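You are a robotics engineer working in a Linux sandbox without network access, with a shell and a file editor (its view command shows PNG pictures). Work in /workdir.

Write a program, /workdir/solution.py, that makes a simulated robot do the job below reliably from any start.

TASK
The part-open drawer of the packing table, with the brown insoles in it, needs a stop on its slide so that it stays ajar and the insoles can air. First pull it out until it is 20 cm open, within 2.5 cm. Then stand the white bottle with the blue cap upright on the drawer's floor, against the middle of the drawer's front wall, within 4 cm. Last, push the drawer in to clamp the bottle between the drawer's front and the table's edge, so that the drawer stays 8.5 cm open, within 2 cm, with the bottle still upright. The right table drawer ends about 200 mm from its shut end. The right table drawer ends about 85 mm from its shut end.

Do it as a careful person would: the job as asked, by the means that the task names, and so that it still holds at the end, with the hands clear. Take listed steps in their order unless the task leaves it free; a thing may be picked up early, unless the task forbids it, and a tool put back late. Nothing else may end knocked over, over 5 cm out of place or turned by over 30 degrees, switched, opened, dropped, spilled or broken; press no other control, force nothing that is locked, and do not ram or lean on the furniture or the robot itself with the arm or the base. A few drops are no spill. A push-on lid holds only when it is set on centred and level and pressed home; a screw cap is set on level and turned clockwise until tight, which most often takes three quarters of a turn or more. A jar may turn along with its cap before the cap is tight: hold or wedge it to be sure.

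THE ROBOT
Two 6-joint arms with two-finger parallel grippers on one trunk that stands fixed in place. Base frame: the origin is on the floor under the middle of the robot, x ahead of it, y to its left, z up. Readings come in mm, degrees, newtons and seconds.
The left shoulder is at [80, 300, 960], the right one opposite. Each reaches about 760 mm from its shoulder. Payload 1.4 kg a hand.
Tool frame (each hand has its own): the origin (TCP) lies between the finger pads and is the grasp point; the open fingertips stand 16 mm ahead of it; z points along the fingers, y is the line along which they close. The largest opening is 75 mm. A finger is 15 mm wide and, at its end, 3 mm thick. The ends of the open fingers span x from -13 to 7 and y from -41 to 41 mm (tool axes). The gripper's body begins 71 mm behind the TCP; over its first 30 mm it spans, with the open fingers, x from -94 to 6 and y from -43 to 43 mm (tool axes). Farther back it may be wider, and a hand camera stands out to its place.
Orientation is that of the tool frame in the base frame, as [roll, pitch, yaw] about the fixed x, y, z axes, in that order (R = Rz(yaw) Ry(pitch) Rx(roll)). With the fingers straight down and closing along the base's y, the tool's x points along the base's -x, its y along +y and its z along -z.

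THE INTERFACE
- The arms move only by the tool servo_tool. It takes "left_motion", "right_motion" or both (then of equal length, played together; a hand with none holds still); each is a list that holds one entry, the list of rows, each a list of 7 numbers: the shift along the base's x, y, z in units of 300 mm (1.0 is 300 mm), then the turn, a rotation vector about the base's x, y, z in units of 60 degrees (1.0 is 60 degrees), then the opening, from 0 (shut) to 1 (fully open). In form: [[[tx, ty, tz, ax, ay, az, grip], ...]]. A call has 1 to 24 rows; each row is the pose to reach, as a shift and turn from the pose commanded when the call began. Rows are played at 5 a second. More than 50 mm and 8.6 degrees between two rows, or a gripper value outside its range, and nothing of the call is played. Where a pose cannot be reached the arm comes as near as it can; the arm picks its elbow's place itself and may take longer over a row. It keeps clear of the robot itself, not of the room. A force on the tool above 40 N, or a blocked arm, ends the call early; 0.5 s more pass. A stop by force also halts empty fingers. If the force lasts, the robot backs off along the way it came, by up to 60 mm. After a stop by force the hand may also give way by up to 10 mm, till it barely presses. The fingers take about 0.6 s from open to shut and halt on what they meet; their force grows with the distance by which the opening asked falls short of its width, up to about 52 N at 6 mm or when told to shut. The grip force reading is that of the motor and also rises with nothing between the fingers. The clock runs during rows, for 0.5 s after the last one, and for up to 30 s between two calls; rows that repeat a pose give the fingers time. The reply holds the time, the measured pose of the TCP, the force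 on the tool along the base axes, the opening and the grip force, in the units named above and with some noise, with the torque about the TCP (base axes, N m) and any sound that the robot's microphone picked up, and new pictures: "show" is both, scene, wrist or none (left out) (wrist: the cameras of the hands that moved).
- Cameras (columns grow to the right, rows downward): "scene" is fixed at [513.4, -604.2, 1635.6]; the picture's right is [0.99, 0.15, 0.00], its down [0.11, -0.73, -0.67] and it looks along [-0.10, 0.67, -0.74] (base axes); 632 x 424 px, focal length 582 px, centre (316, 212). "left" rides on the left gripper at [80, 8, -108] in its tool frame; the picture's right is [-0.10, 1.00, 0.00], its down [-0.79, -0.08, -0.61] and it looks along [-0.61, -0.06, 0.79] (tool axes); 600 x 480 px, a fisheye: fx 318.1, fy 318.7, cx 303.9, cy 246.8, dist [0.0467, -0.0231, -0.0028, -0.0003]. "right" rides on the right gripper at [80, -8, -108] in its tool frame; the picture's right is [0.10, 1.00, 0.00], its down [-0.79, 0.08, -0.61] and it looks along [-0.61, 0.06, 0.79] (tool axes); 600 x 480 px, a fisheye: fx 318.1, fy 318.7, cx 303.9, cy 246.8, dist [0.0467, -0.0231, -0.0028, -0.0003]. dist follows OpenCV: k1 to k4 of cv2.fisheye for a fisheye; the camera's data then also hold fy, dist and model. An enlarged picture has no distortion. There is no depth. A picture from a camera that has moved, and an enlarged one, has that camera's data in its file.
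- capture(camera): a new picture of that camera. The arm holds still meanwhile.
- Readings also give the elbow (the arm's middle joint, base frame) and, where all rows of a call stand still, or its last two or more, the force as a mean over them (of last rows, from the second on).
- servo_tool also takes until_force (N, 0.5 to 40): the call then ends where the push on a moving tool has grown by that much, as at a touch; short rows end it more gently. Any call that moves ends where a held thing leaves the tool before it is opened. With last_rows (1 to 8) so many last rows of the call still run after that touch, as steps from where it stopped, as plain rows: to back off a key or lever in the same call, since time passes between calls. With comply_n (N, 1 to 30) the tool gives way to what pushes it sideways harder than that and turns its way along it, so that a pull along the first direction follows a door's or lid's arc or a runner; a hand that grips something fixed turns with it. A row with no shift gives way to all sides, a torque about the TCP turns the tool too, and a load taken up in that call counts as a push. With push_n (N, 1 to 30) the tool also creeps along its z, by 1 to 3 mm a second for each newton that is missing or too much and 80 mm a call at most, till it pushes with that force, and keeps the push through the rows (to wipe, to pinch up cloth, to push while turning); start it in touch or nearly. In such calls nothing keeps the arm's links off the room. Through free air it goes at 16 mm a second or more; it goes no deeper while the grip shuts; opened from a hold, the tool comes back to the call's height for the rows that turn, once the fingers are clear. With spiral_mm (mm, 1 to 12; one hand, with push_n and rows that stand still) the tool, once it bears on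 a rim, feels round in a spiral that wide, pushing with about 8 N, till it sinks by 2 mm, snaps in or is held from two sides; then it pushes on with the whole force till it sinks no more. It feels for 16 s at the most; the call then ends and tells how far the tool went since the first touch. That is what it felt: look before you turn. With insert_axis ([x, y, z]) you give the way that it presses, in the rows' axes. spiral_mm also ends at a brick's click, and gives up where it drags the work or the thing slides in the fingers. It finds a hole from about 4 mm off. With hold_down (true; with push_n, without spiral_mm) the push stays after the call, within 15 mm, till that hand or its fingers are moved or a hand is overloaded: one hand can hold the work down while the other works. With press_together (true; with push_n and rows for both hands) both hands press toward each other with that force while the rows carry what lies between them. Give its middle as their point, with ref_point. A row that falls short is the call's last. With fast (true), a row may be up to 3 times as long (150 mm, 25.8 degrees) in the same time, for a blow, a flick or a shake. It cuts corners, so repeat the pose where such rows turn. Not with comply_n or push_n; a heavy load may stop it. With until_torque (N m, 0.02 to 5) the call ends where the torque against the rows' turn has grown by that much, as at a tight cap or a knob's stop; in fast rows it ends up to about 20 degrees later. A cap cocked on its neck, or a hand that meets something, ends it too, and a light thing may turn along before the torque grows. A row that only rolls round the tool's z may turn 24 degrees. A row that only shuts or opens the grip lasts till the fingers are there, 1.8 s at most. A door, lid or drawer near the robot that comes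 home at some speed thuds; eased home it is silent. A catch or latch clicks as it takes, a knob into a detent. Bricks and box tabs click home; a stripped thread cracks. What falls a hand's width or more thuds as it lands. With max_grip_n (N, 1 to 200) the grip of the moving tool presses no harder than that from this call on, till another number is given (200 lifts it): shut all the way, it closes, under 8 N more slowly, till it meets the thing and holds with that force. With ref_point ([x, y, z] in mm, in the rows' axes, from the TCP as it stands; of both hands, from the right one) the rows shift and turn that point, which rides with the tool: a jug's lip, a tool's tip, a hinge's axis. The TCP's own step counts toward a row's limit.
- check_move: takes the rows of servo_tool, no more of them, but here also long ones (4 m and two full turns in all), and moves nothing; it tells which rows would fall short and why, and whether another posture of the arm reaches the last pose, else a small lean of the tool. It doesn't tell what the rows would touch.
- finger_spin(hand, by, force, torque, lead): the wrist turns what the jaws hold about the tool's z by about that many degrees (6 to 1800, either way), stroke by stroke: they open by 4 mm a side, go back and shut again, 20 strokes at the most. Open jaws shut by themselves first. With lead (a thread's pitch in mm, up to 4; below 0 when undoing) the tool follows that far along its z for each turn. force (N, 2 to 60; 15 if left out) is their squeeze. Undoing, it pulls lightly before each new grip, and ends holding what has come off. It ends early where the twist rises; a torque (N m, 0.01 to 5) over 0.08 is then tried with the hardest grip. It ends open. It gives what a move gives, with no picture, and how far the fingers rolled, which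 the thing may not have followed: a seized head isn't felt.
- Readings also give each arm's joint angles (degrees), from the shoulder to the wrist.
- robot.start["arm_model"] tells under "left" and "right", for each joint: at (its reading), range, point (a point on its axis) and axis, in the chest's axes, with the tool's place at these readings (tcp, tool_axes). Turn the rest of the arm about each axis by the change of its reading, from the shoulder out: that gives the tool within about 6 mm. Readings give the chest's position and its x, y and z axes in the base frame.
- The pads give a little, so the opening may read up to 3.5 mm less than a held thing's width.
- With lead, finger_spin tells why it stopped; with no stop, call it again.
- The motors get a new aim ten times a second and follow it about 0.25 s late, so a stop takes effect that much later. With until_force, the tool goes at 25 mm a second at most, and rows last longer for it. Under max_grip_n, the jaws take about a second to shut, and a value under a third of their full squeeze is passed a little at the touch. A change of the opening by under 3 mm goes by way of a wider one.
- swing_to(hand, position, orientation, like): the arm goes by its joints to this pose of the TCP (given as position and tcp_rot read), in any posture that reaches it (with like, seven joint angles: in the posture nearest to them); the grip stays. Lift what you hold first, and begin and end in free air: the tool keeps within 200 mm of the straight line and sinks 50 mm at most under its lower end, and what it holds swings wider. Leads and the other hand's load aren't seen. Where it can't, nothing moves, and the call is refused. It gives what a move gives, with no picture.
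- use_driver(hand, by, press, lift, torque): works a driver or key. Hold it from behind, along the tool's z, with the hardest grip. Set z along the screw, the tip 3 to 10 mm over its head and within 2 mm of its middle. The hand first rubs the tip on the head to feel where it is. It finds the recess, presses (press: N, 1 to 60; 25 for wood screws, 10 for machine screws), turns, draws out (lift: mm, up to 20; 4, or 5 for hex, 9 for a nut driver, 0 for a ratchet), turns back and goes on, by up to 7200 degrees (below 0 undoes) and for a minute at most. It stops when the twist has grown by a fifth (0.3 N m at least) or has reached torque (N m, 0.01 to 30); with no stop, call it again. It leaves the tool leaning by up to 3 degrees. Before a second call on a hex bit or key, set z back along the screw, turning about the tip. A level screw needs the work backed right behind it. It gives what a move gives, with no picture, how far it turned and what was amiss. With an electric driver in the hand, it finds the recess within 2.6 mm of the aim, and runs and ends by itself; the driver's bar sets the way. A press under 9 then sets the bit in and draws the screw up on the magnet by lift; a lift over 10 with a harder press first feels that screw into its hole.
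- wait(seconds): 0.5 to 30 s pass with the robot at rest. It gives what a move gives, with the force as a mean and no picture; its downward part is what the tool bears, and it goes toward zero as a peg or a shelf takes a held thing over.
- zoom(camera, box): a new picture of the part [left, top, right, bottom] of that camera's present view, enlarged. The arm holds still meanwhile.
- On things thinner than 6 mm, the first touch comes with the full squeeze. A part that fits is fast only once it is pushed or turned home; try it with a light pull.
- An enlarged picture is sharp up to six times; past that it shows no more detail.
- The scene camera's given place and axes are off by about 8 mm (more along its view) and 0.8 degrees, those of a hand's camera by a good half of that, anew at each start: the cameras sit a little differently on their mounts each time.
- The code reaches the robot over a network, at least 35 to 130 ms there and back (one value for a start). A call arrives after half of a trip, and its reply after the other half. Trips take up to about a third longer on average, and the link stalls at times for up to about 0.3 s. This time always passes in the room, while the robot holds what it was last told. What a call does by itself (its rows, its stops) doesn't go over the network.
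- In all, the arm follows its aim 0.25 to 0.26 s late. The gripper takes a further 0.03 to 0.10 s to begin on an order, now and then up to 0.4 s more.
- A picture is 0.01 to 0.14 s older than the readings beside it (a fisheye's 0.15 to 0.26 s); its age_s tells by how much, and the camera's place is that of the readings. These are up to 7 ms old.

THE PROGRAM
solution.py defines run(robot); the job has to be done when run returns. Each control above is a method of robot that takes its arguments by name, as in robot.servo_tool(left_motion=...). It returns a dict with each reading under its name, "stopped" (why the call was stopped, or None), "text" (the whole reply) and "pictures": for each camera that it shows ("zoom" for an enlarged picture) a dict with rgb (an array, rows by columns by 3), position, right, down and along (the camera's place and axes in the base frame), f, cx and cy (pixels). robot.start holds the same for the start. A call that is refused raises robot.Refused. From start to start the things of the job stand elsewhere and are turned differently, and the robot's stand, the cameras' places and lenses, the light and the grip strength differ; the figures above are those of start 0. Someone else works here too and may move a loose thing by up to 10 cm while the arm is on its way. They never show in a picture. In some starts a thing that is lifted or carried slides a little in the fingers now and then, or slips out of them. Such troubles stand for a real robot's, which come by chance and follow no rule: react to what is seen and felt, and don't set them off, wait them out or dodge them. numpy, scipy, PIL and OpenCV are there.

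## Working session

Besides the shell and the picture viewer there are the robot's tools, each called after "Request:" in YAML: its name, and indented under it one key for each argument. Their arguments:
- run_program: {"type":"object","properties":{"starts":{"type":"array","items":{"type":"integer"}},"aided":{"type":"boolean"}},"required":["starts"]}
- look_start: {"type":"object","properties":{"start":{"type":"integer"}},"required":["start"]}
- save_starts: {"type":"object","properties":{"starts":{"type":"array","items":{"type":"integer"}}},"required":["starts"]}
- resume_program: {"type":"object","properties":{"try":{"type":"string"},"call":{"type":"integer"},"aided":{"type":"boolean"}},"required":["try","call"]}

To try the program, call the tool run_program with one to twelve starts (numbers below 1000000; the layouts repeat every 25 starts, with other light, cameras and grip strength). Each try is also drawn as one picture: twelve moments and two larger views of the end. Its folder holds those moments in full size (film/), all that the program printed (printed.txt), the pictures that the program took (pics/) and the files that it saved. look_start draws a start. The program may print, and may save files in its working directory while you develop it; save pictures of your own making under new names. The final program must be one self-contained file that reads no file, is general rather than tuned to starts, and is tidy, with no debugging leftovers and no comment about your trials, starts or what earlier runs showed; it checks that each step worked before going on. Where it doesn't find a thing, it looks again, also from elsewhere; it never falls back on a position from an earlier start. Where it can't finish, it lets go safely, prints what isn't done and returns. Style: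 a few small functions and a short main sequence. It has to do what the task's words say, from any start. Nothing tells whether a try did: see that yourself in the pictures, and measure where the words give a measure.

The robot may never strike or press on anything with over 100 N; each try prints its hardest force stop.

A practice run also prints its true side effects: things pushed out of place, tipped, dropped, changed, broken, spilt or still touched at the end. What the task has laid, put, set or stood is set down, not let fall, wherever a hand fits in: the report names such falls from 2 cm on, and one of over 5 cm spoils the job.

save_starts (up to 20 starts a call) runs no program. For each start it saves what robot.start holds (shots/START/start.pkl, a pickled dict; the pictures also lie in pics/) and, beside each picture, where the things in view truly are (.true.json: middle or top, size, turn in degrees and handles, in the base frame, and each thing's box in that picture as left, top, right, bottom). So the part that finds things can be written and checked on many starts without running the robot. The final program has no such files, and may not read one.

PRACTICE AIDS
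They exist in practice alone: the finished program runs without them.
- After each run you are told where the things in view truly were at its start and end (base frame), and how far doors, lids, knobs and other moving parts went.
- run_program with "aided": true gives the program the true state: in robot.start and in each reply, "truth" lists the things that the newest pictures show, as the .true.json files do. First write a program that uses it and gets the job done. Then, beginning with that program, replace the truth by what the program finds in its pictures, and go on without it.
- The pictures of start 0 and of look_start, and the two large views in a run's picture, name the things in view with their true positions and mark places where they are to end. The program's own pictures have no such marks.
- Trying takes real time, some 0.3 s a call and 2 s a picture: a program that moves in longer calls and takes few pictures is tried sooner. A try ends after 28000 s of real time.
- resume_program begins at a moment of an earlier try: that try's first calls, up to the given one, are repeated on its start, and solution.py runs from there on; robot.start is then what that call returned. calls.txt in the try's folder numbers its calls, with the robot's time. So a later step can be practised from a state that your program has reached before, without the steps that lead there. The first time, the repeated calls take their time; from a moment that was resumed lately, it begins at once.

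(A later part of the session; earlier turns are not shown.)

Request:
run_program:
  starts: [2000,4202,20037,20073,21,516,414,2]
  aided: true

```text
start 2000: the program ran to its end; ended at 130 s after 78 calls; force stops 0; side effects: none; picture: runs/039_start2000/film.png
truly, at the start (base frame, mm): right table drawer middle [609.0, 30.0, 732.0], slid to 140.0 (shut 0.0, open 340.0); sole wash bottle middle [639.0, -18.0, 919.0], turned -101.0 degrees; right insole middle [645.0, 149.0, 709.0], turned -92.0 degrees; right insole middle [651.0, 151.0, 706.0], turned -89.0 degrees; lid middle [639.0, -18.0, 993.0], turned -101.0 degrees; emergency stop button middle [679.0, -572.0, 929.0], slid to 0.0 (shut 0.0, open 8.0); red stop button middle [679.0, -638.0, 912.0], slid to -0.0 (shut 0.0, open 4.0)
truly, at the end (base frame, mm): right table drawer middle [665.0, 30.0, 732.0], slid to 84.3 (shut 0.0, open 340.0); sole wash bottle middle [571.0, 39.0, 784.0], turned -86.0 degrees; lid middle [568.0, 39.0, 858.0], turned -86.0 degrees; right insole middle [701.0, 149.0, 709.0], turned -92.0 degrees; emergency stop button middle [679.0, -572.0, 929.0], slid to 0.0 (shut 0.0, open 8.0); right insole middle [707.0, 151.0, 706.0], turned -89.0 degrees; red stop button middle [679.0, -638.0, 912.0], slid to -0.0 (shut 0.0, open 4.0)
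truly, parts that move: right table drawer slides from 0 (shut) to 340 (open) mm: 140 at the start, 84.3 to 199.5 on the way, 84.3 at the end; emergency stop button slides from 0 (shut) to 8 (open) mm: 0 at the start, 0 to 0 on the way, 0 at the end; red stop button slides from 0 (shut) to 4 (open) mm: -0 at the start, -0 to -0 on the way, -0 at the end; detector power button slides from 0 (shut) to 3 (open) mm: -0 at the start, -0 to -0 on the way, -0 at the end; small right shoe tongue turns from 0 (shut) to -55 (open) degrees: -50 at the start, -50 to -50 on the way, -50 at the end; small right shoe strap root turns from 0 (shut) to 33 (open) degrees: 8 at the start, 8 to 8 on the way, 8 at the end

start 4202: the program ran to its end; ended at 172 s after 110 calls; force stops 0; side effects: wash bottle was dropped, not set down; sole wash bottle was let fall 12 cm into its place; picture: runs/039_start4202/film.png
truly, at the start (base frame, mm): right table drawer middle [609.0, 80.0, 732.0], slid to 140.0 (shut 0.0, open 340.0); sole wash bottle middle [661.0, 36.0, 919.0], turned 149.0 degrees; inside of the right drawer top [683.0, 80.0, 704.0], turned -90.0 degrees; right insole middle [645.0, 199.0, 709.0], turned -92.0 degrees; right insole middle [651.0, 201.0, 706.0], turned -89.0 degrees; emergency stop button middle [679.0, -522.0, 929.0], slid to 0.0 (shut 0.0, open 8.0); lid middle [661.0, 36.0, 993.0], turned 149.0 degrees; red stop button middle [679.0, -588.0, 912.0], slid to -0.0 (shut 0.0, open 4.0); green start button middle [679.0, -636.0, 912.0], slid to -0.0 (shut 0.0, open 4.0)
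truly, at the end (base frame, mm): right table drawer middle [666.0, 80.0, 732.0], slid to 82.8 (shut 0.0, open 340.0); sole wash bottle middle [571.0, 72.0, 783.0], turned 135.0 degrees; lid middle [570.0, 72.0, 858.0], turned 135.0 degrees; emergency stop button middle [679.0, -522.0, 929.0], slid to 0.0 (shut 0.0, open 8.0); right insole middle [702.0, 199.0, 709.0], turned -92.0 degrees; right insole middle [709.0, 201.0, 706.0], turned -89.0 degrees; red stop button middle [679.0, -588.0, 912.0], slid to -0.0 (shut 0.0, open 4.0); green start button middle [679.0, -636.0, 912.0], slid to -0.0 (shut 0.0, open 4.0)
truly, parts that move: right table drawer slides from 0 (shut) to 340 (open) mm: 140 at the start, 82.8 to 197.8 on the way, 82.8 at the end; emergency stop button slides from 0 (shut) to 8 (open) mm: 0 at the start, 0 to 0 on the way, 0 at the end; red stop button slides from 0 (shut) to 4 (open) mm: -0 at the start, -0 to -0 on the way, -0 at the end; green start button slides from 0 (shut) to 4 (open) mm: -0 at the start, -0 to -0 on the way, -0 at the end; detector power button slides from 0 (shut) to 3 (open) mm: -0 at the start, -0 to -0 on the way, -0 at the end; small right shoe strap turns from 0 (shut) to 47 (open) degrees: 22 at the start, 22 to 22 on the way, 22 at the end; small right shoe tongue turns from 0 (shut) to -55 (open) degrees: -50 at the start, -50 to -50 on the way, -50 at the end; small right shoe strap middle turns from 0 (shut) to 43 (open) degrees: 17.9 at the start, 17.9 to 17.9 on the way, 17.9 at the end

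start 20037: the program ran to its end; ended at 132 s after 80 calls; force stops 0; side effects: none; picture: runs/039_start20037/film.png
truly, at the start (base frame, mm): right table drawer middle [609.0, 30.0, 732.0], slid to 140.0 (shut 0.0, open 340.0); sole wash bottle middle [666.0, -41.0, 919.0], turned 175.0 degrees; right insole middle [645.0, 149.0, 709.0], turned -92.0 degrees; right insole middle [651.0, 151.0, 706.0], turned -89.0 degrees; emergency stop button middle [679.0, -572.0, 929.0], slid to 0.0 (shut 0.0, open 8.0); lid middle [666.0, -41.0, 993.0], turned 175.0 degrees; red stop button middle [679.0, -638.0, 912.0], slid to -0.0 (shut 0.0, open 4.0)
truly, at the end (base frame, mm): right table drawer middle [666.0, 30.0, 732.0], slid to 82.8 (shut 0.0, open 340.0); sole wash bottle middle [571.0, 27.0, 783.0], turned -165.0 degrees; inside of the right drawer top [740.0, 30.0, 704.0], turned -90.0 degrees; lid middle [571.0, 27.0, 858.0], turned -165.0 degrees; right insole middle [702.0, 149.0, 709.0], turned -92.0 degrees; emergency stop button middle [679.0, -572.0, 929.0], slid to 0.0 (shut 0.0, open 8.0); right insole middle [709.0, 151.0, 706.0], turned -89.0 degrees; red stop button middle [679.0, -638.0, 912.0], slid to -0.0 (shut 0.0, open 4.0)
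truly, parts that move: right table drawer slides from 0 (shut) to 340 (open) mm: 140 at the start, 82.8 to 214.4 on the way, 82.8 at the end; emergency stop button slides from 0 (shut) to 8 (open) mm: 0 at the start, 0 to 0 on the way, 0 at the end; red stop button slides from 0 (shut) to 4 (open) mm: -0 at the start, -0 to -0 on the way, -0 at the end; detector power button slides from 0 (shut) to 3 (open) mm: -0 at the start, -0 to -0 on the way, -0 at the end; small right shoe strap turns from 0 (shut) to 47 (open) degrees: 22 at the start, 22 to 22 on the way, 22 at the end; small right shoe tongue turns from 0 (shut) to -55 (open) degrees: -50 at the start, -50 to -50 on the way, -50 at the end; small right shoe strap middle turns from 0 (shut) to 43 (open) degrees: 17.9 at the start, 17.9 to 17.9 on the way, 17.9 at the end; small right shoe strap root turns from 0 (shut) to 33 (open) degrees: 8 at the start, 8 to 8 on the way, 8 at the end

start 20073: the program ran to its end; ended at 130 s after 81 calls; force stops 0; side effects: none; picture: runs/039_start20073/film.png
truly, at the start (base frame, mm): right table drawer middle [659.0, 80.0, 732.0], slid to 140.0 (shut 0.0, open 340.0); sole wash bottle middle [699.0, 29.0, 919.0], turned 78.0 degrees; inside of the right drawer top [733.0, 80.0, 704.0], turned -90.0 degrees; right insole middle [695.0, 199.0, 709.0], turned -92.0 degrees; right insole middle [701.0, 201.0, 706.0], turned -89.0 degrees; emergency stop button middle [729.0, -522.0, 929.0], slid to 0.0 (shut 0.0, open 8.0); lid middle [699.0, 29.0, 993.0], turned 78.0 degrees; red stop button middle [729.0, -588.0, 912.0], slid to -0.0 (shut 0.0, open 4.0)
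truly, at the end (base frame, mm): right table drawer middle [714.0, 80.0, 732.0], slid to 84.7 (shut 0.0, open 340.0); sole wash bottle middle [620.0, 80.0, 783.0], turned 89.0 degrees; lid middle [619.0, 80.0, 858.0], turned 89.0 degrees; emergency stop button middle [729.0, -522.0, 929.0], slid to 0.0 (shut 0.0, open 8.0); right insole middle [750.0, 199.0, 709.0], turned -92.0 degrees; right insole middle [757.0, 201.0, 706.0], turned -89.0 degrees; red stop button middle [729.0, -588.0, 912.0], slid to -0.0 (shut 0.0, open 4.0)
truly, parts that move: right table drawer slides from 0 (shut) to 340 (open) mm: 140 at the start, 84.6 to 198.5 on the way, 84.7 at the end; emergency stop button slides from 0 (shut) to 8 (open) mm: 0 at the start, 0 to 0 on the way, 0 at the end; red stop button slides from 0 (shut) to 4 (open) mm: -0 at the start, -0 to -0 on the way, -0 at the end; detector power button slides from 0 (shut) to 3 (open) mm: -0 at the start, -0 to -0 on the way, -0 at the end; small right shoe strap turns from 0 (shut) to 47 (open) degrees: 22 at the start, 22 to 22 on the way, 22 at the end; small right shoe tongue turns from 0 (shut) to -55 (open) degrees: -50 at the start, -50 to -50 on the way, -50 at the end; small right shoe strap middle turns from 0 (shut) to 43 (open) degrees: 17.9 at the start, 17.9 to 17.9 on the way, 17.9 at the end; small right shoe strap root turns from 0 (shut) to 33 (open) degrees: 8 at the start, 8 to 8 on the way, 8 at the end

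start 21: the program ran to its end; ended at 171 s after 104 calls; force stops 0; side effects: none; picture: runs/039_start21/film.png
truly, at the start (base frame, mm): right table drawer middle [609.0, -20.0, 732.0], slid to 140.0 (shut 0.0, open 340.0); sole wash bottle middle [656.0, -88.0, 919.0], turned 98.0 degrees; lid middle [656.0, -88.0, 993.0], turned 98.0 degrees; right insole middle [645.0, 99.0, 709.0], turned -92.0 degrees; right insole middle [651.0, 101.0, 706.0], turned -89.0 degrees; emergency stop button middle [679.0, -622.0, 929.0], slid to 0.0 (shut 0.0, open 8.0); left insole middle [752.0, -129.0, 706.0], turned -90.0 degrees
truly, at the end (base frame, mm): right table drawer middle [665.0, -20.0, 732.0], slid to 83.9 (shut 0.0, open 340.0); sole wash bottle middle [571.0, -5.0, 783.0], turned 110.0 degrees; inside of the right drawer top [739.0, -20.0, 704.0], turned -90.0 degrees; lid middle [570.0, -5.0, 858.0], turned 110.0 degrees; right insole middle [701.0, 99.0, 709.0], turned -92.0 degrees; right insole middle [707.0, 101.0, 706.0], turned -89.0 degrees; emergency stop button middle [679.0, -622.0, 929.0], slid to 0.0 (shut 0.0, open 8.0)
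truly, parts that move: right table drawer slides from 0 (shut) to 340 (open) mm: 140 at the start, 83.9 to 203 on the way, 83.9 at the end; emergency stop button slides from 0 (shut) to 8 (open) mm: 0 at the start, 0 to 0 on the way, 0 at the end; detector power button slides from 0 (shut) to 3 (open) mm: -0 at the start, -0 to -0 on the way, -0 at the end; small right shoe strap turns from 0 (shut) to 47 (open) degrees: 22 at the start, 22 to 22 on the way, 22 at the end; small right shoe strap middle turns from 0 (shut) to 43 (open) degrees: 17.9 at the start, 17.9 to 17.9 on the way, 17.9 at the end; small right shoe strap root turns from 0 (shut) to 33 (open) degrees: 8 at the start, 8 to 8 on the way, 8 at the end

start 516: the program ran to its end; ended at 132 s after 78 calls; force stops 0; side effects: none; picture: runs/039_start516/film.png
truly, at the start (base frame, mm): right table drawer middle [659.0, 30.0, 732.0], slid to 140.0 (shut 0.0, open 340.0); sole wash bottle middle [708.0, -18.0, 919.0], turned -66.0 degrees; right insole middle [695.0, 149.0, 709.0], turned -92.0 degrees; right insole middle [701.0, 151.0, 706.0], turned -89.0 degrees; lid middle [708.0, -18.0, 993.0], turned -66.0 degrees; emergency stop button middle [729.0, -572.0, 929.0], slid to 0.0 (shut 0.0, open 8.0)
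truly, at the end (base frame, mm): right table drawer middle [716.0, 30.0, 732.0], slid to 82.8 (shut 0.0, open 340.0); sole wash bottle middle [621.0, 32.0, 783.0], turned -75.0 degrees; lid middle [621.0, 32.0, 858.0], turned -75.0 degrees; right insole middle [752.0, 149.0, 709.0], turned -92.0 degrees; emergency stop button middle [729.0, -572.0, 929.0], slid to 0.0 (shut 0.0, open 8.0); right insole middle [759.0, 151.0, 706.0], turned -89.0 degrees
truly, parts that move: right table drawer slides from 0 (shut) to 340 (open) mm: 140 at the start, 82.8 to 201.5 on the way, 82.8 at the end; emergency stop button slides from 0 (shut) to 8 (open) mm: 0 at the start, 0 to 0 on the way, 0 at the end; detector power button slides from 0 (shut) to 3 (open) mm: -0 at the start, -0 to -0 on the way, -0 at the end; small right shoe strap turns from 0 (shut) to 47 (open) degrees: 22 at the start, 22 to 22 on the way, 22 at the end; small right shoe strap middle turns from 0 (shut) to 43 (open) degrees: 17.9 at the start, 17.9 to 17.9 on the way, 17.9 at the end; small right shoe strap root turns from 0 (shut) to 33 (open) degrees: 8 at the start, 8 to 8 on the way, 8 at the end

start 414: the program ran to its end; ended at 126 s after 76 calls; force stops 0; side effects: none; picture: runs/039_start414/film.png
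truly, at the start (base frame, mm): right table drawer middle [609.0, 80.0, 732.0], slid to 140.0 (shut 0.0, open 340.0); sole wash bottle middle [660.0, 27.0, 919.0], turned 153.0 degrees; inside of the right drawer top [683.0, 80.0, 704.0], turned -90.0 degrees; right insole middle [645.0, 199.0, 709.0], turned -92.0 degrees; right insole middle [651.0, 201.0, 706.0], turned -89.0 degrees; emergency stop button middle [679.0, -522.0, 929.0], slid to 0.0 (shut 0.0, open 8.0); lid middle [660.0, 27.0, 993.0], turned 153.0 degrees; red stop button middle [679.0, -588.0, 912.0], slid to -0.0 (shut 0.0, open 4.0); green start button middle [679.0, -636.0, 912.0], slid to -0.0 (shut 0.0, open 4.0)
truly, at the end (base frame, mm): right table drawer middle [666.0, 80.0, 732.0], slid to 83.0 (shut 0.0, open 340.0); sole wash bottle middle [571.0, 62.0, 783.0], turned 134.0 degrees; inside of the right drawer top [740.0, 80.0, 704.0], turned -90.0 degrees; lid middle [570.0, 61.0, 858.0], turned 134.0 degrees; emergency stop button middle [679.0, -522.0, 929.0], slid to 0.0 (shut 0.0, open 8.0); right insole middle [702.0, 199.0, 709.0], turned -92.0 degrees; right insole middle [708.0, 201.0, 706.0], turned -89.0 degrees; red stop button middle [679.0, -588.0, 912.0], slid to -0.0 (shut 0.0, open 4.0); green start button middle [679.0, -636.0, 912.0], slid to -0.0 (shut 0.0, open 4.0)
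truly, parts that move: right table drawer slides from 0 (shut) to 340 (open) mm: 140 at the start, 83 to 199.5 on the way, 83 at the end; emergency stop button slides from 0 (shut) to 8 (open) mm: 0 at the start, 0 to 0 on the way, 0 at the end; red stop button slides from 0 (shut) to 4 (open) mm: -0 at the start, -0 to -0 on the way, -0 at the end; green start button slides from 0 (shut) to 4 (open) mm: -0 at the start, -0 to -0 on the way, -0 at the end; detector power button slides from 0 (shut) to 3 (open) mm: -0 at the start, -0 to -0 on the way, -0 at the end; small right shoe strap turns from 0 (shut) to 47 (open) degrees: 22 at the start, 22 to 22 on the way, 22 at the end; small right shoe tongue turns from 0 (shut) to -55 (open) degrees: -50 at the start, -50 to -50 on the way, -50 at the end; small right shoe strap middle turns from 0 (shut) to 43 (open) degrees: 17.9 at the start, 17.9 to 17.9 on the way, 17.9 at the end

start 2: the program ran to its end; ended at 128 s after 77 calls; force stops 0; side effects: none; picture: runs/039_start2/film.png
truly, at the start (base frame, mm): right table drawer middle [609.0, 80.0, 732.0], slid to 140.0 (shut 0.0, open 340.0); sole wash bottle middle [661.0, 36.0, 919.0], turned 149.0 degrees; right insole middle [645.0, 199.0, 709.0], turned -92.0 degrees; right insole middle [651.0, 201.0, 706.0], turned -89.0 degrees; emergency stop button middle [679.0, -522.0, 929.0], slid to 0.0 (shut 0.0, open 8.0); lid middle [661.0, 36.0, 993.0], turned 149.0 degrees; red stop button middle [679.0, -588.0, 912.0], slid to -0.0 (shut 0.0, open 4.0); green start button middle [679.0, -636.0, 912.0], slid to -0.0 (shut 0.0, open 4.0)
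truly, at the end (base frame, mm): right table drawer middle [664.0, 80.0, 732.0], slid to 84.6 (shut 0.0, open 340.0); sole wash bottle middle [570.0, 74.0, 783.0], turned 145.0 degrees; lid middle [570.0, 74.0, 857.0], turned 145.0 degrees; emergency stop button middle [679.0, -522.0, 929.0], slid to 0.0 (shut 0.0, open 8.0); right insole middle [700.0, 199.0, 709.0], turned -92.0 degrees; right insole middle [707.0, 201.0, 706.0], turned -89.0 degrees; red stop button middle [679.0, -588.0, 912.0], slid to -0.0 (shut 0.0, open 4.0); green start button middle [679.0, -636.0, 912.0], slid to -0.0 (shut 0.0, open 4.0)
truly, parts that move: right table drawer slides from 0 (shut) to 340 (open) mm: 140 at the start, 84.5 to 198.7 on the way, 84.6 at the end; emergency stop button slides from 0 (shut) to 8 (open) mm: 0 at the start, 0 to 0 on the way, 0 at the end; red stop button slides from 0 (shut) to 4 (open) mm: -0 at the start, -0 to -0 on the way, -0 at the end; green start button slides from 0 (shut) to 4 (open) mm: -0 at the start, -0 to -0 on the way, -0 at the end; small right shoe strap turns from 0 (shut) to 47 (open) degrees: 22 at the start, 22 to 22 on the way, 22 at the end; small right shoe tongue turns from 0 (shut) to -55 (open) degrees: -50 at the start, -50 to -50 on the way, -50 at the end; small right shoe strap middle turns from 0 (shut) to 43 (open) degrees: 17.9 at the start, 17.9 to 17.9 on the way, 17.9 at the end; detector power button slides from 0 (shut) to 3 (open) mm: -0 at the start, -0 to -0 on the way, -0 at the end
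```

```bash
cd /workdir && ls && wc -l src/*.py && cat src/a_vision.py
```

```text
dev
keep
mk.sh
pics
runs
shots
solution.py
src
start0
tab.py
  436 src/a_vision.py
  131 src/b_arm.py
  338 src/c_job.py
  905 total
"""Prop the table drawer ajar with the bottle: pull it out, stand the bottle in it, push it home.

Drawer, bottle and fingers are found by fitting their outlines to the edges in the pictures.
The arms are soft, so every move is repeated until the readings or the pictures confirm it.
A bottle that slips is looked for again and, if it has tipped over, raised by its cap.
All lengths are in mm, all angles in degrees.
"""
from functools import partial

import cv2
import numpy as np
from scipy.spatial.transform import Rotation

UP = np.array([0.0, 0.0, 1.0])
BRIGHTER, BLUER = np.array([1, 1, 1]), np.array([-1, 0, 1])

# The furniture, in drawer axes: from the foot of the front wall's middle, x into the table, z up.
FLOOR_HEIGHT = 704.0
PANEL, PANEL_HALF, PANEL_TOP, PANEL_BOTTOM = 17.0, 250.0, 98.0, -11.0
SIDE_HALF, SIDE_THICK, SIDE_TOP, DEPTH = 232.5, 3.0, 93.0, 360.0
HANDLE, HANDLE_HALF, HANDLE_RADIUS = np.array([-51.0, 0.0, 40.0]), 71.5, 5.5
TABLE_UNDER, TABLE_TOP = 103.5, 136.0
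OVERHANG = 24.5  # the table's edge lies this much less than the opening from the front wall

# The bottle: heights over its foot with their radii; for rims also the taper below and above them.
BODY = np.array([[4, 28], [106, 28], [111, 27], [136, 14.5]])
CAP = np.array([[145, 16], [161, 16]])
RIMS = [(2, 27, 50, 0), (84, 28, 0, 0), (93.4, 28, 0, 0), (109, 27.7, 0, -0.5), (140, 16, 0, 0), (161, 16, 0, -50)]
RADIUS, CAP_HEIGHT = 28.0, 153.0

# The share of any outline that meets edges by chance, and how much more it takes to count as seen.
CHANCE = 0.15
DRAWER_SUPPORT, FIT_SUPPORT, SEARCH_SUPPORT, CLEAR_SUPPORT, FINGER_SUPPORT = 0.22, 0.17, 0.24, 0.32, 0.45

# A finger's silhouette as its camera sees it, in tool axes with y counted from the pad.
FINGER = np.array([[-37, 0, -31], [-6.5, 0, 13.3], [6.1, 0, 14.1], [7.4, 2.1, 13.4], [6.9, 7.4, -13], [7.2, 23, -51]])


# Geometry

def unit(v):
    v = np.asarray(v, float)
    return v / np.maximum(np.linalg.norm(v, axis=-1, keepdims=True), 1e-9)


def angle_between(a, b):
    return np.degrees(np.arccos(np.clip((a * b).sum(-1), -1, 1)))


def turn(vector):
    """Rotation matrices for rotation vectors."""
    return Rotation.from_rotvec(vector, degrees=True).as_matrix()


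def turn_between(old, new):
    """Rotation vectors that take old axes to new ones."""
    return Rotation.from_matrix(new @ np.swapaxes(old, -1, -2)).as_rotvec(degrees=True)


def upon(axis):
    """The shortest turn that lays the upward direction along axis."""
    return turn(unit(np.cross(UP, axis)) * angle_between(UP, axis))


def spin(points, matrices):
    return points @ np.swapaxes(matrices, -1, -2)


def box_distance(points, boxes):
    """Distance from each point to the nearest of the boxes, negative inside one."""
    out = np.maximum(boxes[:, 0] - points[..., None, :], points[..., None, :] - boxes[:, 1])
    return (np.linalg.norm(np.maximum(out, 0), axis=-1) + np.minimum(out.max(-1), 0)).min(-1)


def strokes(lines, spacing):
    """Points along lines (from, to, mark), with their directions and marks."""
    points, along, marks = [], [], []
    for start, end, mark in lines:
        way = np.subtract(end, start)
        count = max(3, int(np.linalg.norm(way) / spacing))
        points += [start + way * (i + 0.5) / count for i in range(count)]
        along += [unit(way)] * count
        marks += [mark] * count
    return np.array(points), np.array(along), np.array(marks)


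# Fitting outlines to pictures

class View:
    """A picture with its camera, whose direction may be off by a turn of about slack round the pivot."""

    def __init__(self, picture):
        self.rgb = picture["rgb"]
        self.colour = cv2.GaussianBlur(np.log(self.rgb.astype(np.float32) + 20), (0, 0), 0.8)
        grey = self.colour.mean(-1, keepdims=True)
        self.image = grey + 3 * (self.colour - grey)
        self.place = np.array(picture["position"], float)
        self.axes = Rotation.from_matrix(np.transpose([picture[k] for k in ("right", "down", "along")])).as_matrix()
        self.focal = np.array([picture["f"], picture.get("fy", picture["f"])])
        self.centre = np.array([picture["cx"], picture["cy"]])
        self.lens = np.r_[picture["dist"][::-1], 1] if picture.get("model") == "fisheye" else None
        self.pivot, self.slack = self.place, 0.6
        self.free = np.zeros(self.rgb.shape[:2], np.float32)
        self.free[4:-4, 4:-4] = 1

    def project(self, points):
        p = (points - self.place) @ self.axes
        if self.lens is None:
            return p[..., :2] / np.maximum(p[..., 2:], 1) * self.focal + self.centre
        angle = np.minimum(np.arctan2(np.linalg.norm(p[..., :2], axis=-1), p[..., 2]), 1.5)[..., None]
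        return unit(p[..., :2]) * angle * np.polyval(self.lens, angle ** 2) * self.focal + self.centre

    def ray(self, pixel):
        m = (np.asarray(pixel) - self.centre) / self.focal
        if self.lens is None:
            return self.axes @ unit([*m, 1])
        angle = np.linalg.norm(m)
        for _ in range(6):
            angle = np.linalg.norm(m) / np.polyval(self.lens, angle ** 2)
        return self.axes @ [*(unit(m) * np.sin(angle)), np.cos(angle)]

    def correct(self, rotation):
        self.place, self.axes = self.pivot + turn(rotation) @ (self.place - self.pivot), turn(rotation) @ self.axes

    def hide(self, corners):
        """Disregard the part of the picture that a convex body with these corners covers."""
        cv2.fillConvexPoly(self.free, cv2.convexHull(self.project(corners).astype(np.int32)), 0)


def sample(image, pixels):
    maps = pixels.reshape(-1, pixels.shape[-2], 2).astype(np.float32)
    return cv2.remap(image, maps, None, cv2.INTER_LINEAR).reshape(pixels.shape[:-1] + image.shape[2:])


def trace(view, outline, poses):
    """Pixels, normals, weights and tints of an outline in each pose.

    An outline gives points, their directions along the edge, which of them show, and as tints the
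    change of colour that is to be expected across the edge, if any.
    """
    points, along, shown, tints = outline(view, np.atleast_2d(poses))
    pixels = view.project(points)
    tangent = unit(view.project(points + along) - pixels)
    broadside = np.linalg.norm(np.cross(along, unit(points - view.place)), axis=-1)
    return pixels, tangent[..., ::-1] * [1, -1], shown * broadside * sample(view.free, pixels), tints


def support(view, outline, poses, blur=1.0):
    """For each pose, how much better than by chance the outline lies on like-directed edges of the picture."""
    smooth = cv2.GaussianBlur(view.image, (0, 0), blur)
    slopes = [cv2.Sobel(smooth, -1, *order) * blur / 8 for order in ((1, 0), (0, 1))]
    scores = []
    for batch in np.array_split(np.atleast_2d(poses), 1 + len(np.atleast_2d(poses)) // 1000):
        pixels, normal, shown, tints = trace(view, outline, batch)
        gx, gy = (sample(slope, pixels) for slope in slopes)
        across = gx * normal[..., :1] + gy * normal[..., 1:]
        total = np.sqrt((gx ** 2 + gy ** 2).sum(-1))
        match = (np.linalg.norm(across, axis=-1) / (total + 1e-6)) ** 8 * total / (total + 0.02)
        match *= (across * tints).sum(-1) >= 0
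        scores.append(((match - CHANCE) * shown).mean(-1) / np.sqrt(shown.mean(-1) + 1e-6))
    return np.concatenate(scores)


def edge_offsets(view, pixels, normal, tints, reach):
    """How far along its normal each pixel finds an edge, and how distinct that edge is."""
    steps = np.arange(-reach - 1.5, reach + 1.6, 0.5)
    profile = sample(view.image, pixels[:, None] + steps[:, None] * normal[:, None])
    change = profile[:, 4:] - profile[:, :-4]
    size = np.linalg.norm(change, axis=-1) * ((change * tints[:, None]).sum(-1) >= 0)
    left, middle, right, steps = size[:, :-2], size[:, 1:-1], size[:, 2:], steps[3:-3]
    merit = (middle >= left) * (middle > right) * middle / (middle + 0.15)
    pick = np.arange(len(pixels)), np.argmax(merit * np.exp(-0.7 * (steps / reach) ** 2), axis=1)
    fraction = (right - left)[pick] / np.maximum((2 * middle - left - right)[pick], 1e-6)
    return steps[pick[1]] + 0.25 * np.clip(fraction, -1, 1), merit[pick]


def refine(view, outline, pose, guess, spread):
    """Pull an outline onto the nearby edges; the guess and its spread hold what these leave open."""
    for reach in (8, 6, 4, 3, 2, 2):
        pixels, normal, shown, tints = trace(view, outline, np.vstack([pose, pose + 0.01 * np.diag(spread)]))
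        offsets, merit = edge_offsets(view, pixels[0], normal[0], tints, reach)
        slopes = 100 * ((pixels[1:] - pixels[0]) * normal[0]).sum(-1)
        step = np.zeros(len(pose))
        for scale in (reach / 2, reach / 3, reach / 4):
            weighted = slopes * 0.3 * merit * shown[0] / (1 + ((offsets - step @ slopes) / scale) ** 2)
            pull = weighted @ offsets + (guess - pose) / spread
            step = np.linalg.solve(weighted @ slopes.T + np.eye(len(pose)), pull)
        pose = pose + step * spread
    return pose


def scatter(poses, spread, count):
    poses = np.atleast_2d(poses)
    noise = np.random.default_rng(0).normal(size=(count, *poses.shape))
    return np.vstack([poses, *(poses + spread * noise)])


def best_fit(view, outline, trials, spread, guess=None):
    """Shake and refine the most promising trial poses. Gives the best pose and its support."""
    for blur, shake in ((4, 0.4), (2.5, 0.2)):
        trials = scatter(trials[np.argsort(-support(view, outline, trials, blur))[:40]], shake * spread, 30)
    trials = trials[np.argsort(-support(view, outline, trials, 2))[:100:10]]
    fits = np.array([refine(view, outline, trial, trial if guess is None else guess, spread) for trial in trials])
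    scores = support(view, outline, fits)
    return fits[np.argmax(scores)], scores.max()


def fit_near(view, outline, guess, spread):
    return best_fit(view, outline, scatter(guess, spread, 3000), spread, guess)


# The drawer

class Drawer:
    """Where the drawer is and how far it is open."""

    def __init__(self, pose):
        self.pose = np.array(pose[:5], float)
        self.origin, self.opening = self.pose[:3], self.pose[4]
        self.axes = turn(UP * self.pose[3])
        self.inward, self.edge = self.axes[:, 0], self.opening - OVERHANG

    def point(self, local):
        return self.origin + spin(np.asarray(local, float), self.axes)

    def local(self, points):
        return (points - self.origin) @ self.axes

    def opened_to(self, opening):
        return Drawer([*self.point([self.opening - opening, 0, 0]), self.pose[3], opening])

    def boxes(self):
        """Floor, front panel, side walls and table top as pairs of corners in drawer axes."""
        inner = SIDE_HALF - SIDE_THICK
        return np.array([[[0, -inner, -50], [DEPTH, inner, 0]],
                         [[-PANEL, -PANEL_HALF, PANEL_BOTTOM], [0, PANEL_HALF, PANEL_TOP]],
                         [[0, -SIDE_HALF, -5], [DEPTH, -inner, SIDE_TOP]],
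                         [[0, inner, -5], [DEPTH, SIDE_HALF, SIDE_TOP]],
                         [[self.edge, -1000, TABLE_UNDER], [1000, 1000, TABLE_TOP]]])

    def in_sight(self, eye, points):
        """Which points, in drawer axes like the eye, the furniture does not cover."""
        boxes = self.boxes()[1:] + [[1], [-1]]
        crossings = (boxes - eye[..., None, None, :]) / (points - eye + 1e-6)[..., None, None, :]
        enter, leave = crossings.min(-2).max(-1), crossings.max(-2).min(-1)
        return ~((enter < leave) & (enter < 1) & (leave > 0)).any(-1)


def drawer_lines():
    """The furniture's edges, the telling ones twice. A "lit" edge is brighter on its left, seen from above."""
    rim = [(-PANEL, PANEL_HALF), (-PANEL, -PANEL_HALF), (0, -PANEL_HALF), (0, PANEL_HALF)]
    lines = [((*rim[i - 1], PANEL_TOP), (*rim[i], PANEL_TOP), "lit") for i in range(4)]
    lines += [((-PANEL, -PANEL_HALF, PANEL_BOTTOM), (-PANEL, PANEL_HALF, PANEL_BOTTOM), "plain")]
    lines += [((0, -400, z), (0, 400, z), "table") for z in (TABLE_UNDER, TABLE_TOP)]
    for s in (-1, 1):
        lines += [((-PANEL, s * PANEL_HALF, PANEL_BOTTOM), (-PANEL, s * PANEL_HALF, PANEL_TOP), "plain")] * 2
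        lines += [(*((2, s * SIDE_HALF, SIDE_TOP), (170, s * SIDE_HALF, SIDE_TOP))[::-s], "lit")] * 2
        lines += [(HANDLE + [0, s * 60, 0], HANDLE - [0, s * 60, 0], "rod")] * 2
        post = HANDLE + [10, s * HANDLE_HALF, 0], HANDLE + [32, s * HANDLE_HALF, 0]
        lines += [(*post[::-1], "rod"), (*post, "rod")]
    return strokes(lines, 18)


DRAWER_POINTS, DRAWER_ALONG, DRAWER_MARKS = drawer_lines()


def drawer_outline(view, poses):
    """Poses: the drawer's origin, its yaw, its opening, and the turn that corrects the camera."""
    axes, fix = turn(poses[:, 3:4] * UP), turn(-poses[:, 5:])
    typical = Drawer(np.median(poses, axis=0))
    eye = typical.local(view.place)
    flank = unit(np.cross(DRAWER_ALONG, DRAWER_POINTS - eye)) * HANDLE_RADIUS * (DRAWER_MARKS == "rod")[:, None]
    shift = np.outer(DRAWER_MARKS == "table", [1, 0, 0])
    shown = typical.in_sight(eye, DRAWER_POINTS + shift * typical.edge)
    local = DRAWER_POINTS + flank + shift * (poses[:, 4, None, None] - OVERHANG)
    points = view.pivot + spin(poses[:, None, :3] + spin(local, axes) - view.pivot, fix)
    return points, spin(DRAWER_ALONG, fix @ axes), shown, np.outer(DRAWER_MARKS == "lit", BRIGHTER)


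def fit_drawer(view, drawer):
    """The drawer near its last known pose, or None. Also corrects the view's direction."""
    spread = np.r_[10, 10, 8, 0.3, 6, [view.slack] * 3]
    pose, score = fit_near(view, drawer_outline, np.r_[drawer.pose, 0, 0, 0], spread)
    if score < DRAWER_SUPPORT:
        return None
    view.correct(pose[5:])
    return Drawer(pose)


def search_drawer(view):
    """The open drawer anywhere before the robot, or None."""
    grid = np.meshgrid(range(240, 720, 10), range(-300, 301, 30), FLOOR_HEIGHT, range(-15, 16, 3), 150, 0, 0, 0)
    spread = np.r_[12, 25, 6, 2.5, 25, [view.slack] * 3]
    pose, _ = best_fit(view, drawer_outline, np.reshape(grid, (8, -1)).T, spread)
    openings = pose + np.outer(np.arange(60, 340, 2) - pose[4], np.eye(8)[4])
    pose = openings[np.argmax(support(view, drawer_outline, openings, 1.5))]
    return fit_drawer(view, Drawer(pose))


# The hand cameras

def tool_pose(reply, hand):
    axes = Rotation.from_euler("xyz", reply[hand + "_tcp_rot"], degrees=True).as_matrix()
    return np.array(reply[hand + "_position"], float), axes


def finger_corners(gap):
    return [((FINGER + [0, gap / 2, 0]) * [1, side, 1])[::side] for side in (-1, 1)]


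def mount_error(reply, hand):
    """How far the hand's camera sits from its given place, in tool axes, and the fingers' support for that."""
    tcp, axes = tool_pose(reply, hand)
    fingers = finger_corners(reply[hand + "_finger_gap"])
    points, along, dark = strokes([(a, b, True) for f in fingers for a, b in zip(f, f[1:])], 4)

    def outline(view, errors):
        return tcp + spin(points - errors[:, None], axes), spin(along, axes), dark, np.outer(dark, BRIGHTER)

    return fit_near(View(reply["pictures"][hand]), outline, np.zeros(3), np.full(3, 4.5))


def hand_view(reply, hand, error):
    """The picture of a hand's camera, put in its true place and without the gripper."""
    view = View(reply["pictures"][hand])
    tcp, axes = tool_pose(reply, hand)
    view.place, view.pivot, view.slack = view.place + axes @ error, tcp, 3.0
    body = [(x, y, z) for x, z in ((0, -66), (0, -125)) for y in (-64, -30, 0, 30, 64)]
    for part in [*finger_corners(reply[hand + "_finger_gap"]), body]:
        view.hide(tcp + spin(np.vstack([part, part * np.array([1, 1, 0]) + [0, 0, -66]]), axes))
    view.free = cv2.erode(view.free, np.ones((7, 7)))
    return view


# The bottle

def bottle_lines():
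    """Rows of height, radius, tapers below and above, and side or azimuth; which are flanks; and their tints."""
    sides = [(a, b, (b[1] - a[1]) / (b[0] - a[0])) for part in (BODY, CAP, CAP) for a, b in zip(part, part[1:])]
    points, _, tapers = strokes(sides, 5)
    flanks = [(*point, taper, taper, side) for point, taper in zip(points, tapers) for side in (-1, 1)]
    lines = np.array(flanks + [(*rim, azimuth) for rim in RIMS for azimuth in range(-170, 180, 20)])
    is_flank = np.arange(len(lines)) < len(flanks)
    on_cap, on_shoulder = lines[:, :1] > BODY[-1, 0], lines[:, :1] > BODY[1, 0] + 2
    return lines, is_flank, is_flank[:, None] * np.where(on_cap, BLUER, BRIGHTER * on_shoulder)


BOTTLE_LINES, BOTTLE_FLANKS, BOTTLE_TINTS = bottle_lines()


def bottle_outline(view, poses, drawer):
    """Poses: the middle of the cap and the direction of the axis, from the foot to the cap."""
    height, radius, below, above, azimuth = BOTTLE_LINES.T
    axis = unit(poses[:, None, 3:])
    foot = poses[:, None, :3] - CAP_HEIGHT * axis
    eye_height = ((view.place - foot) * axis).sum(-1)
    facing = view.place - foot - eye_height[..., None] * axis
    # The surface below or above a point faces the eye where the cosine of its angle exceeds these.
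    low, high = ((radius - taper * (height - eye_height)) / np.linalg.norm(facing, axis=-1) for taper in (below, above))
    angle = np.where(BOTTLE_FLANKS, azimuth * np.arccos(np.clip(low, -1, 1)), np.radians(azimuth))
    front = np.cos(angle)
    outward = unit(facing) * front[..., None] + np.cross(axis, unit(facing)) * np.sin(angle)[..., None]
    points = foot + height[:, None] * axis + radius[:, None] * outward
    along = np.where(BOTTLE_FLANKS[:, None], azimuth[:, None] * unit(axis + below[:, None] * outward),
                     np.cross(axis, outward))
    printed, rounded = above == below, np.abs(above - below) < 1
    shown = np.select([BOTTLE_FLANKS, printed, rounded],
                      [np.abs(low) < 1, front > low + 0.3, (front > low) ^ (front > high)],
                      (front > low) | (front > high))
    return points, along, shown & drawer.in_sight(drawer.local(view.place), drawer.local(points)), BOTTLE_TINTS


class Bottle:
    """Where the bottle is and how it leans, with the drawer as the same picture shows it."""

    def __init__(self, pose, drawer, score=0):
        self.cap, self.axis, self.drawer, self.score = np.array(pose[:3]), unit(pose[3:]), drawer, score
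        self.foot, self.tilt = self.cap - CAP_HEIGHT * self.axis, angle_between(self.axis, UP)


def tealness(colours):
    """How strongly these logarithmic colours are the blue-green of the cap; zero for other hues."""
    red, green, blue = np.moveaxis(colours, -1, 0)
    return (green - red) * ((green - red > 0.2) & (blue - green > -0.15) & (blue - green < 0.5 * (green - red)))


def painted(view, poses):
    """Which poses have teal where their cap is and white, under any colour cast, on their shoulder."""
    axis = unit(poses[:, None, 3:])
    facing = unit(np.cross(np.cross(axis, view.place - poses[:, None, :3]), axis))
    spots = poses[:, None, :3] + axis * [[0], [5], [-32], [-48]] + facing * [[14], [8], [22], [28]]
    colours = sample(view.colour, view.project(spots))
    cap, shoulder = colours[:, :2], colours[:, 2:]
    white = (np.ptp(shoulder, axis=-1) < 0.35) & (shoulder[..., 0] > cap[..., :1].min(1) + 0.5)
    return (tealness(cap) > 0).any(1) & white.all(1)


def fit_bottle(view, drawer, guess, spread=12, sway=0.07):
    """The bottle near this pose, or None. Spread and sway tell how unsure its place and its axis are."""
    pose, score = fit_near(view, partial(bottle_outline, drawer=drawer), guess, np.repeat([spread, sway], 3))
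    return Bottle(pose, drawer, score) if score > FIT_SUPPORT else None


def resting(drawer, poses, slack):
    """How plausibly the bottle rests in each pose: standing, lying or propped up, and clear of the walls."""
    cap, axis = drawer.local(poses[:, :3]), unit(poses[:, 3:]) @ drawer.axes
    lowest = cap[:, 2] - CAP_HEIGHT * axis[:, 2] - RADIUS * np.linalg.norm(axis[:, :2], axis=1)
    body = cap[:, None] + axis[:, None] * (np.array([[28], [65], [105], [130], [150]]) - CAP_HEIGHT)
    room = box_distance(body, drawer.boxes()[1:]) - [RADIUS, RADIUS, RADIUS, 18, 16]
    x, y = body[:, 1, 0], np.abs(body[:, 1, 1])
    on_table = (lowest > TABLE_TOP / 2) & (x > drawer.edge) & (x < drawer.edge + 400) & (y < 600)
    in_drawer = (x > 0) & (x < DEPTH) & (y < SIDE_HALF)
    unsteady = 1.5 * CAP_HEIGHT * np.minimum(np.linalg.norm(axis[:, :2], axis=1), np.abs(axis[:, 2]))
    propped = 1.5 * np.abs(room[:, 2:].min(1)) + 0.5 * slack
    faults = [lowest - TABLE_TOP * on_table, np.minimum(room.min(1), 0), np.minimum(unsteady, propped) / 1.5]
    return (on_table | in_drawer) * np.exp(-np.square(faults).sum(0) / (2 * slack) ** 2)


def search_bottle(view, drawer, slack=15):
    """The bottle, standing, leaning or lying, with its cap at one of the teal patches, or None."""
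    teal = tealness(view.colour) * view.free
    count, patches, _, centres = cv2.connectedComponentsWithStats(np.uint8(teal > 0))
    strongest = np.argsort(-np.bincount(patches.ravel(), teal.ravel()))[:min(6, count - 1)]
    caps = [view.place + far * view.ray(centres[i]) for i in strongest for far in np.geomspace(100, 1800, 130)]
    axes = [UP] + [turn(UP * yaw) @ turn([0, tilt, 0]) @ UP for tilt in range(15, 91, 15) for yaw in range(0, 360, 10)]
    trials = np.c_[np.repeat(np.reshape(caps, (-1, 3)), len(axes), 0), np.tile(axes, (len(caps), 1))]

    def outline(view, poses):
        points, along, shown, tints = bottle_outline(view, poses, drawer)
        return points, along, shown * (resting(drawer, poses, slack) * painted(view, poses))[:, None], tints

    trials = trials[resting(drawer, trials, slack) > 0.7]
    if len(trials) == 0:
        return None
    pose, score = best_fit(view, outline, trials, np.repeat([8, 0.12], 3))
    return Bottle(pose, drawer, score) if score > SEARCH_SUPPORT else None
```

```bash
cd /workdir && cat src/b_arm.py
```

```text
# The arms

TRAVEL_HEIGHT = FLOOR_HEIGHT + 200
CAMERA = np.array([80.0, 0.0, -108.0])  # in tool axes


def pointing(yaw, dip):
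    """Tool axes for fingers that head along yaw and dip below the level, with the camera underneath."""
    return turn(UP * yaw) @ turn([0, 90 + dip, 0])


def gripper_points(gap):
    """Points on the fingers, the gripper's body and the camera, in tool axes."""
    sections = [(-13, 3, 16), (-25, 8, -13), (-55, 23, -51), (-70, 23, -68)]
    rings = [[(x, side * (gap / 2 + y), z) for x, y in ((7, 0), (7, thick), (back, thick), (back, 0))]
             for side in (-1, 1) for back, thick, z in sections]
    lines = [(a, b, 0) for i in (0, 1, 2, 4, 5, 6) for a, b in zip(rings[i], rings[i + 1])]
    rings = [[(7, -50, z), (7, 50, z), (-94, 50, z), (-94, -50, z)] for z in (-71, -100, -150, -200)]
    rings += [[(x, y, -108 + z) for x, y in ((65, -22), (65, 22), (98, 22), (98, -22))] for z in (-14, 14)]
    lines += [(ring[i - 1], ring[i], 0) for ring in rings for i in range(4)] + [((0, 0, -120), (80, 0, -108), 0)]
    return np.vstack([strokes(lines, 14)[0], [line[0] for line in lines]])


def clearance(drawer, tcps, axes, gap):
    """For each pose of the gripper, how far it stays from the furniture, whose thin walls are padded outside."""
    points = drawer.local(np.asarray(tcps)[..., None, :] + spin(gripper_points(gap), axes))
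    handle = HANDLE + np.array([[[-6, -HANDLE_HALF - 6, -6], [40, HANDLE_HALF + 6, 6]]])
    boxes = np.vstack([drawer.boxes(), handle])
    boxes[1, 0, 0] -= 25
    boxes[2:4, :, 1] += [[-60, 0], [0, 60]]
    return box_distance(points, boxes).min(-1)


class Arm:
    """One arm with its gripper and camera."""

    def __init__(self, robot, hand):
        self.robot, self.hand, self.side, self.opening = robot, hand, 1 if hand == "left" else -1, 1.0
        self.read(robot.start)
        self.home = self.tcp, self.axes
        self.mount, self.mount_support, self.misses = np.zeros(3), 0, 0

    def read(self, reply):
        self.reply, self.gap = reply, reply[self.hand + "_finger_gap"]
        self.tcp, self.axes = tool_pose(reply, self.hand)

    def heading(self, point):
        """The yaw at which the arm reaches for a point."""
        return np.degrees(np.arctan2(point[1] - self.home[0][1], point[0]))

    def reluctance(self, point):
        """A cost that favours the nearer arm, but the other one once this one has missed what it went for."""
        return 0.2 * np.linalg.norm(point - self.home[0]) + 40 * self.misses

    def strain(self, tcps, axes):
        """For each pose, how much too near their ends the joints come; infinite where out of reach."""
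        start = self.robot.start
        model = {name: np.array(value, float) for name, value in start["arm_model"][self.hand].items()}
        chest = np.transpose(start["chest axes"])
        tcps, axes = (tcps - np.array(start["chest position"])) @ chest, chest.T @ axes
        angles, (low, high) = np.tile(model["at"], (len(axes), 1)), model["range"].T
        for _ in range(25):
            rotation, shift, joints = np.eye(3), np.zeros(3), []
            for axis, point, angle in zip(model["axis"], model["point"], (angles - model["at"]).T):
                joints.append((rotation @ axis, rotation @ point + shift))
                rotation = rotation @ turn(np.outer(angle, axis))
                shift = joints[-1][1] - rotation @ point
            tcp = rotation @ model["tcp"] + shift
            miss = np.c_[tcps - tcp, 3 * turn_between(rotation @ model["tool_axes"].T, axes)]
            slopes = np.stack([np.c_[np.radians(np.cross(axis, tcp - point)), np.broadcast_to(3 * axis, tcp.shape)]
                               for axis, point in joints], 1)
            step = np.linalg.solve(slopes @ slopes.transpose(0, 2, 1) + 0.3 * np.eye(7), slopes @ miss[..., None])
            angles = np.clip(angles + np.clip(step[..., 0], -15, 15), low + [2, 2, 0, 18, 2, 2, 2], high)
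        excess = np.maximum(low + [15, 15, 0, 55, 15, 15, 15] - angles, angles - high + [15, 15, 0, 15, 15, 15, 15])
        return np.where(np.linalg.norm(miss, axis=1) < 2, np.maximum(excess, 0).sum(1), np.inf)

    def motion(self, steps):
        rows = [[*map(float, step / np.repeat([300, 60], 3)), self.opening] for step in steps]
        return {self.hand + "_motion": [rows]}

    def shift(self, shift, rotation=(0, 0, 0), pace=40):
        """Command a straight move, at so many mm a row. Tells whether it ran to its end."""
        rows = int(np.ceil(max(1, np.linalg.norm(shift) / pace, np.linalg.norm(rotation) / 7.5)))
        step = np.r_[shift, rotation] / rows
        for count in map(len, np.array_split(range(rows), 1 + (rows - 1) // 23)):
            steps = np.outer([*range(1, count + 1), count], step)
            self.read(self.robot.servo_tool(**self.motion(steps)))
            if self.reply["stopped"]:
                return False
        return True

    def move(self, tcp, axes=None, pace=40, within=4.0, tries=3):
        """Go to a pose, and make up for what the soft joints fall short. Tells whether it got near."""
        for _ in range(tries):
            rotation = np.zeros(3) if axes is None else turn_between(self.axes, axes)
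            if not self.shift(tcp - self.tcp, rotation, pace) or np.linalg.norm(tcp - self.tcp) > 45:
                return False
            if np.linalg.norm(tcp - self.tcp) < within:
                break
        return True

    def travel(self, tcp, axes):
        """Go to a pose by way of a height that clears the drawer and what is in it."""
        if self.tcp[2] < TRAVEL_HEIGHT - 20:
            self.move(np.r_[self.tcp[:2], TRAVEL_HEIGHT], tries=1)
        if tcp[2] < TRAVEL_HEIGHT - 20:
            self.move(np.r_[tcp[:2], TRAVEL_HEIGHT], axes, tries=1)
        self.move(tcp, axes, tries=2)

    def park(self):
        if np.linalg.norm(self.tcp - self.home[0]) > 25:
            self.travel(*self.home)

    def grip(self, opening, force=200):
        self.opening = opening
        self.read(self.robot.servo_tool(**self.motion(np.zeros((5, 6))), max_grip_n=force))

    def holds(self):
        """Whether the fingers are shut on something as wide as the cap."""
        return self.opening == 0 and 22 < self.gap < 42

    def look(self):
        """A picture from the hand's camera, whose place is judged anew until the fingers have shown well."""
        reply = {**self.reply, "pictures": self.robot.capture(camera=self.hand)["pictures"]}
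        if self.opening == 1 and self.mount_support < FINGER_SUPPORT:
            mount, score = mount_error(reply, self.hand)
            if score > self.mount_support:
                self.mount, self.mount_support = mount, score
        return hand_view(reply, self.hand, self.mount)
```

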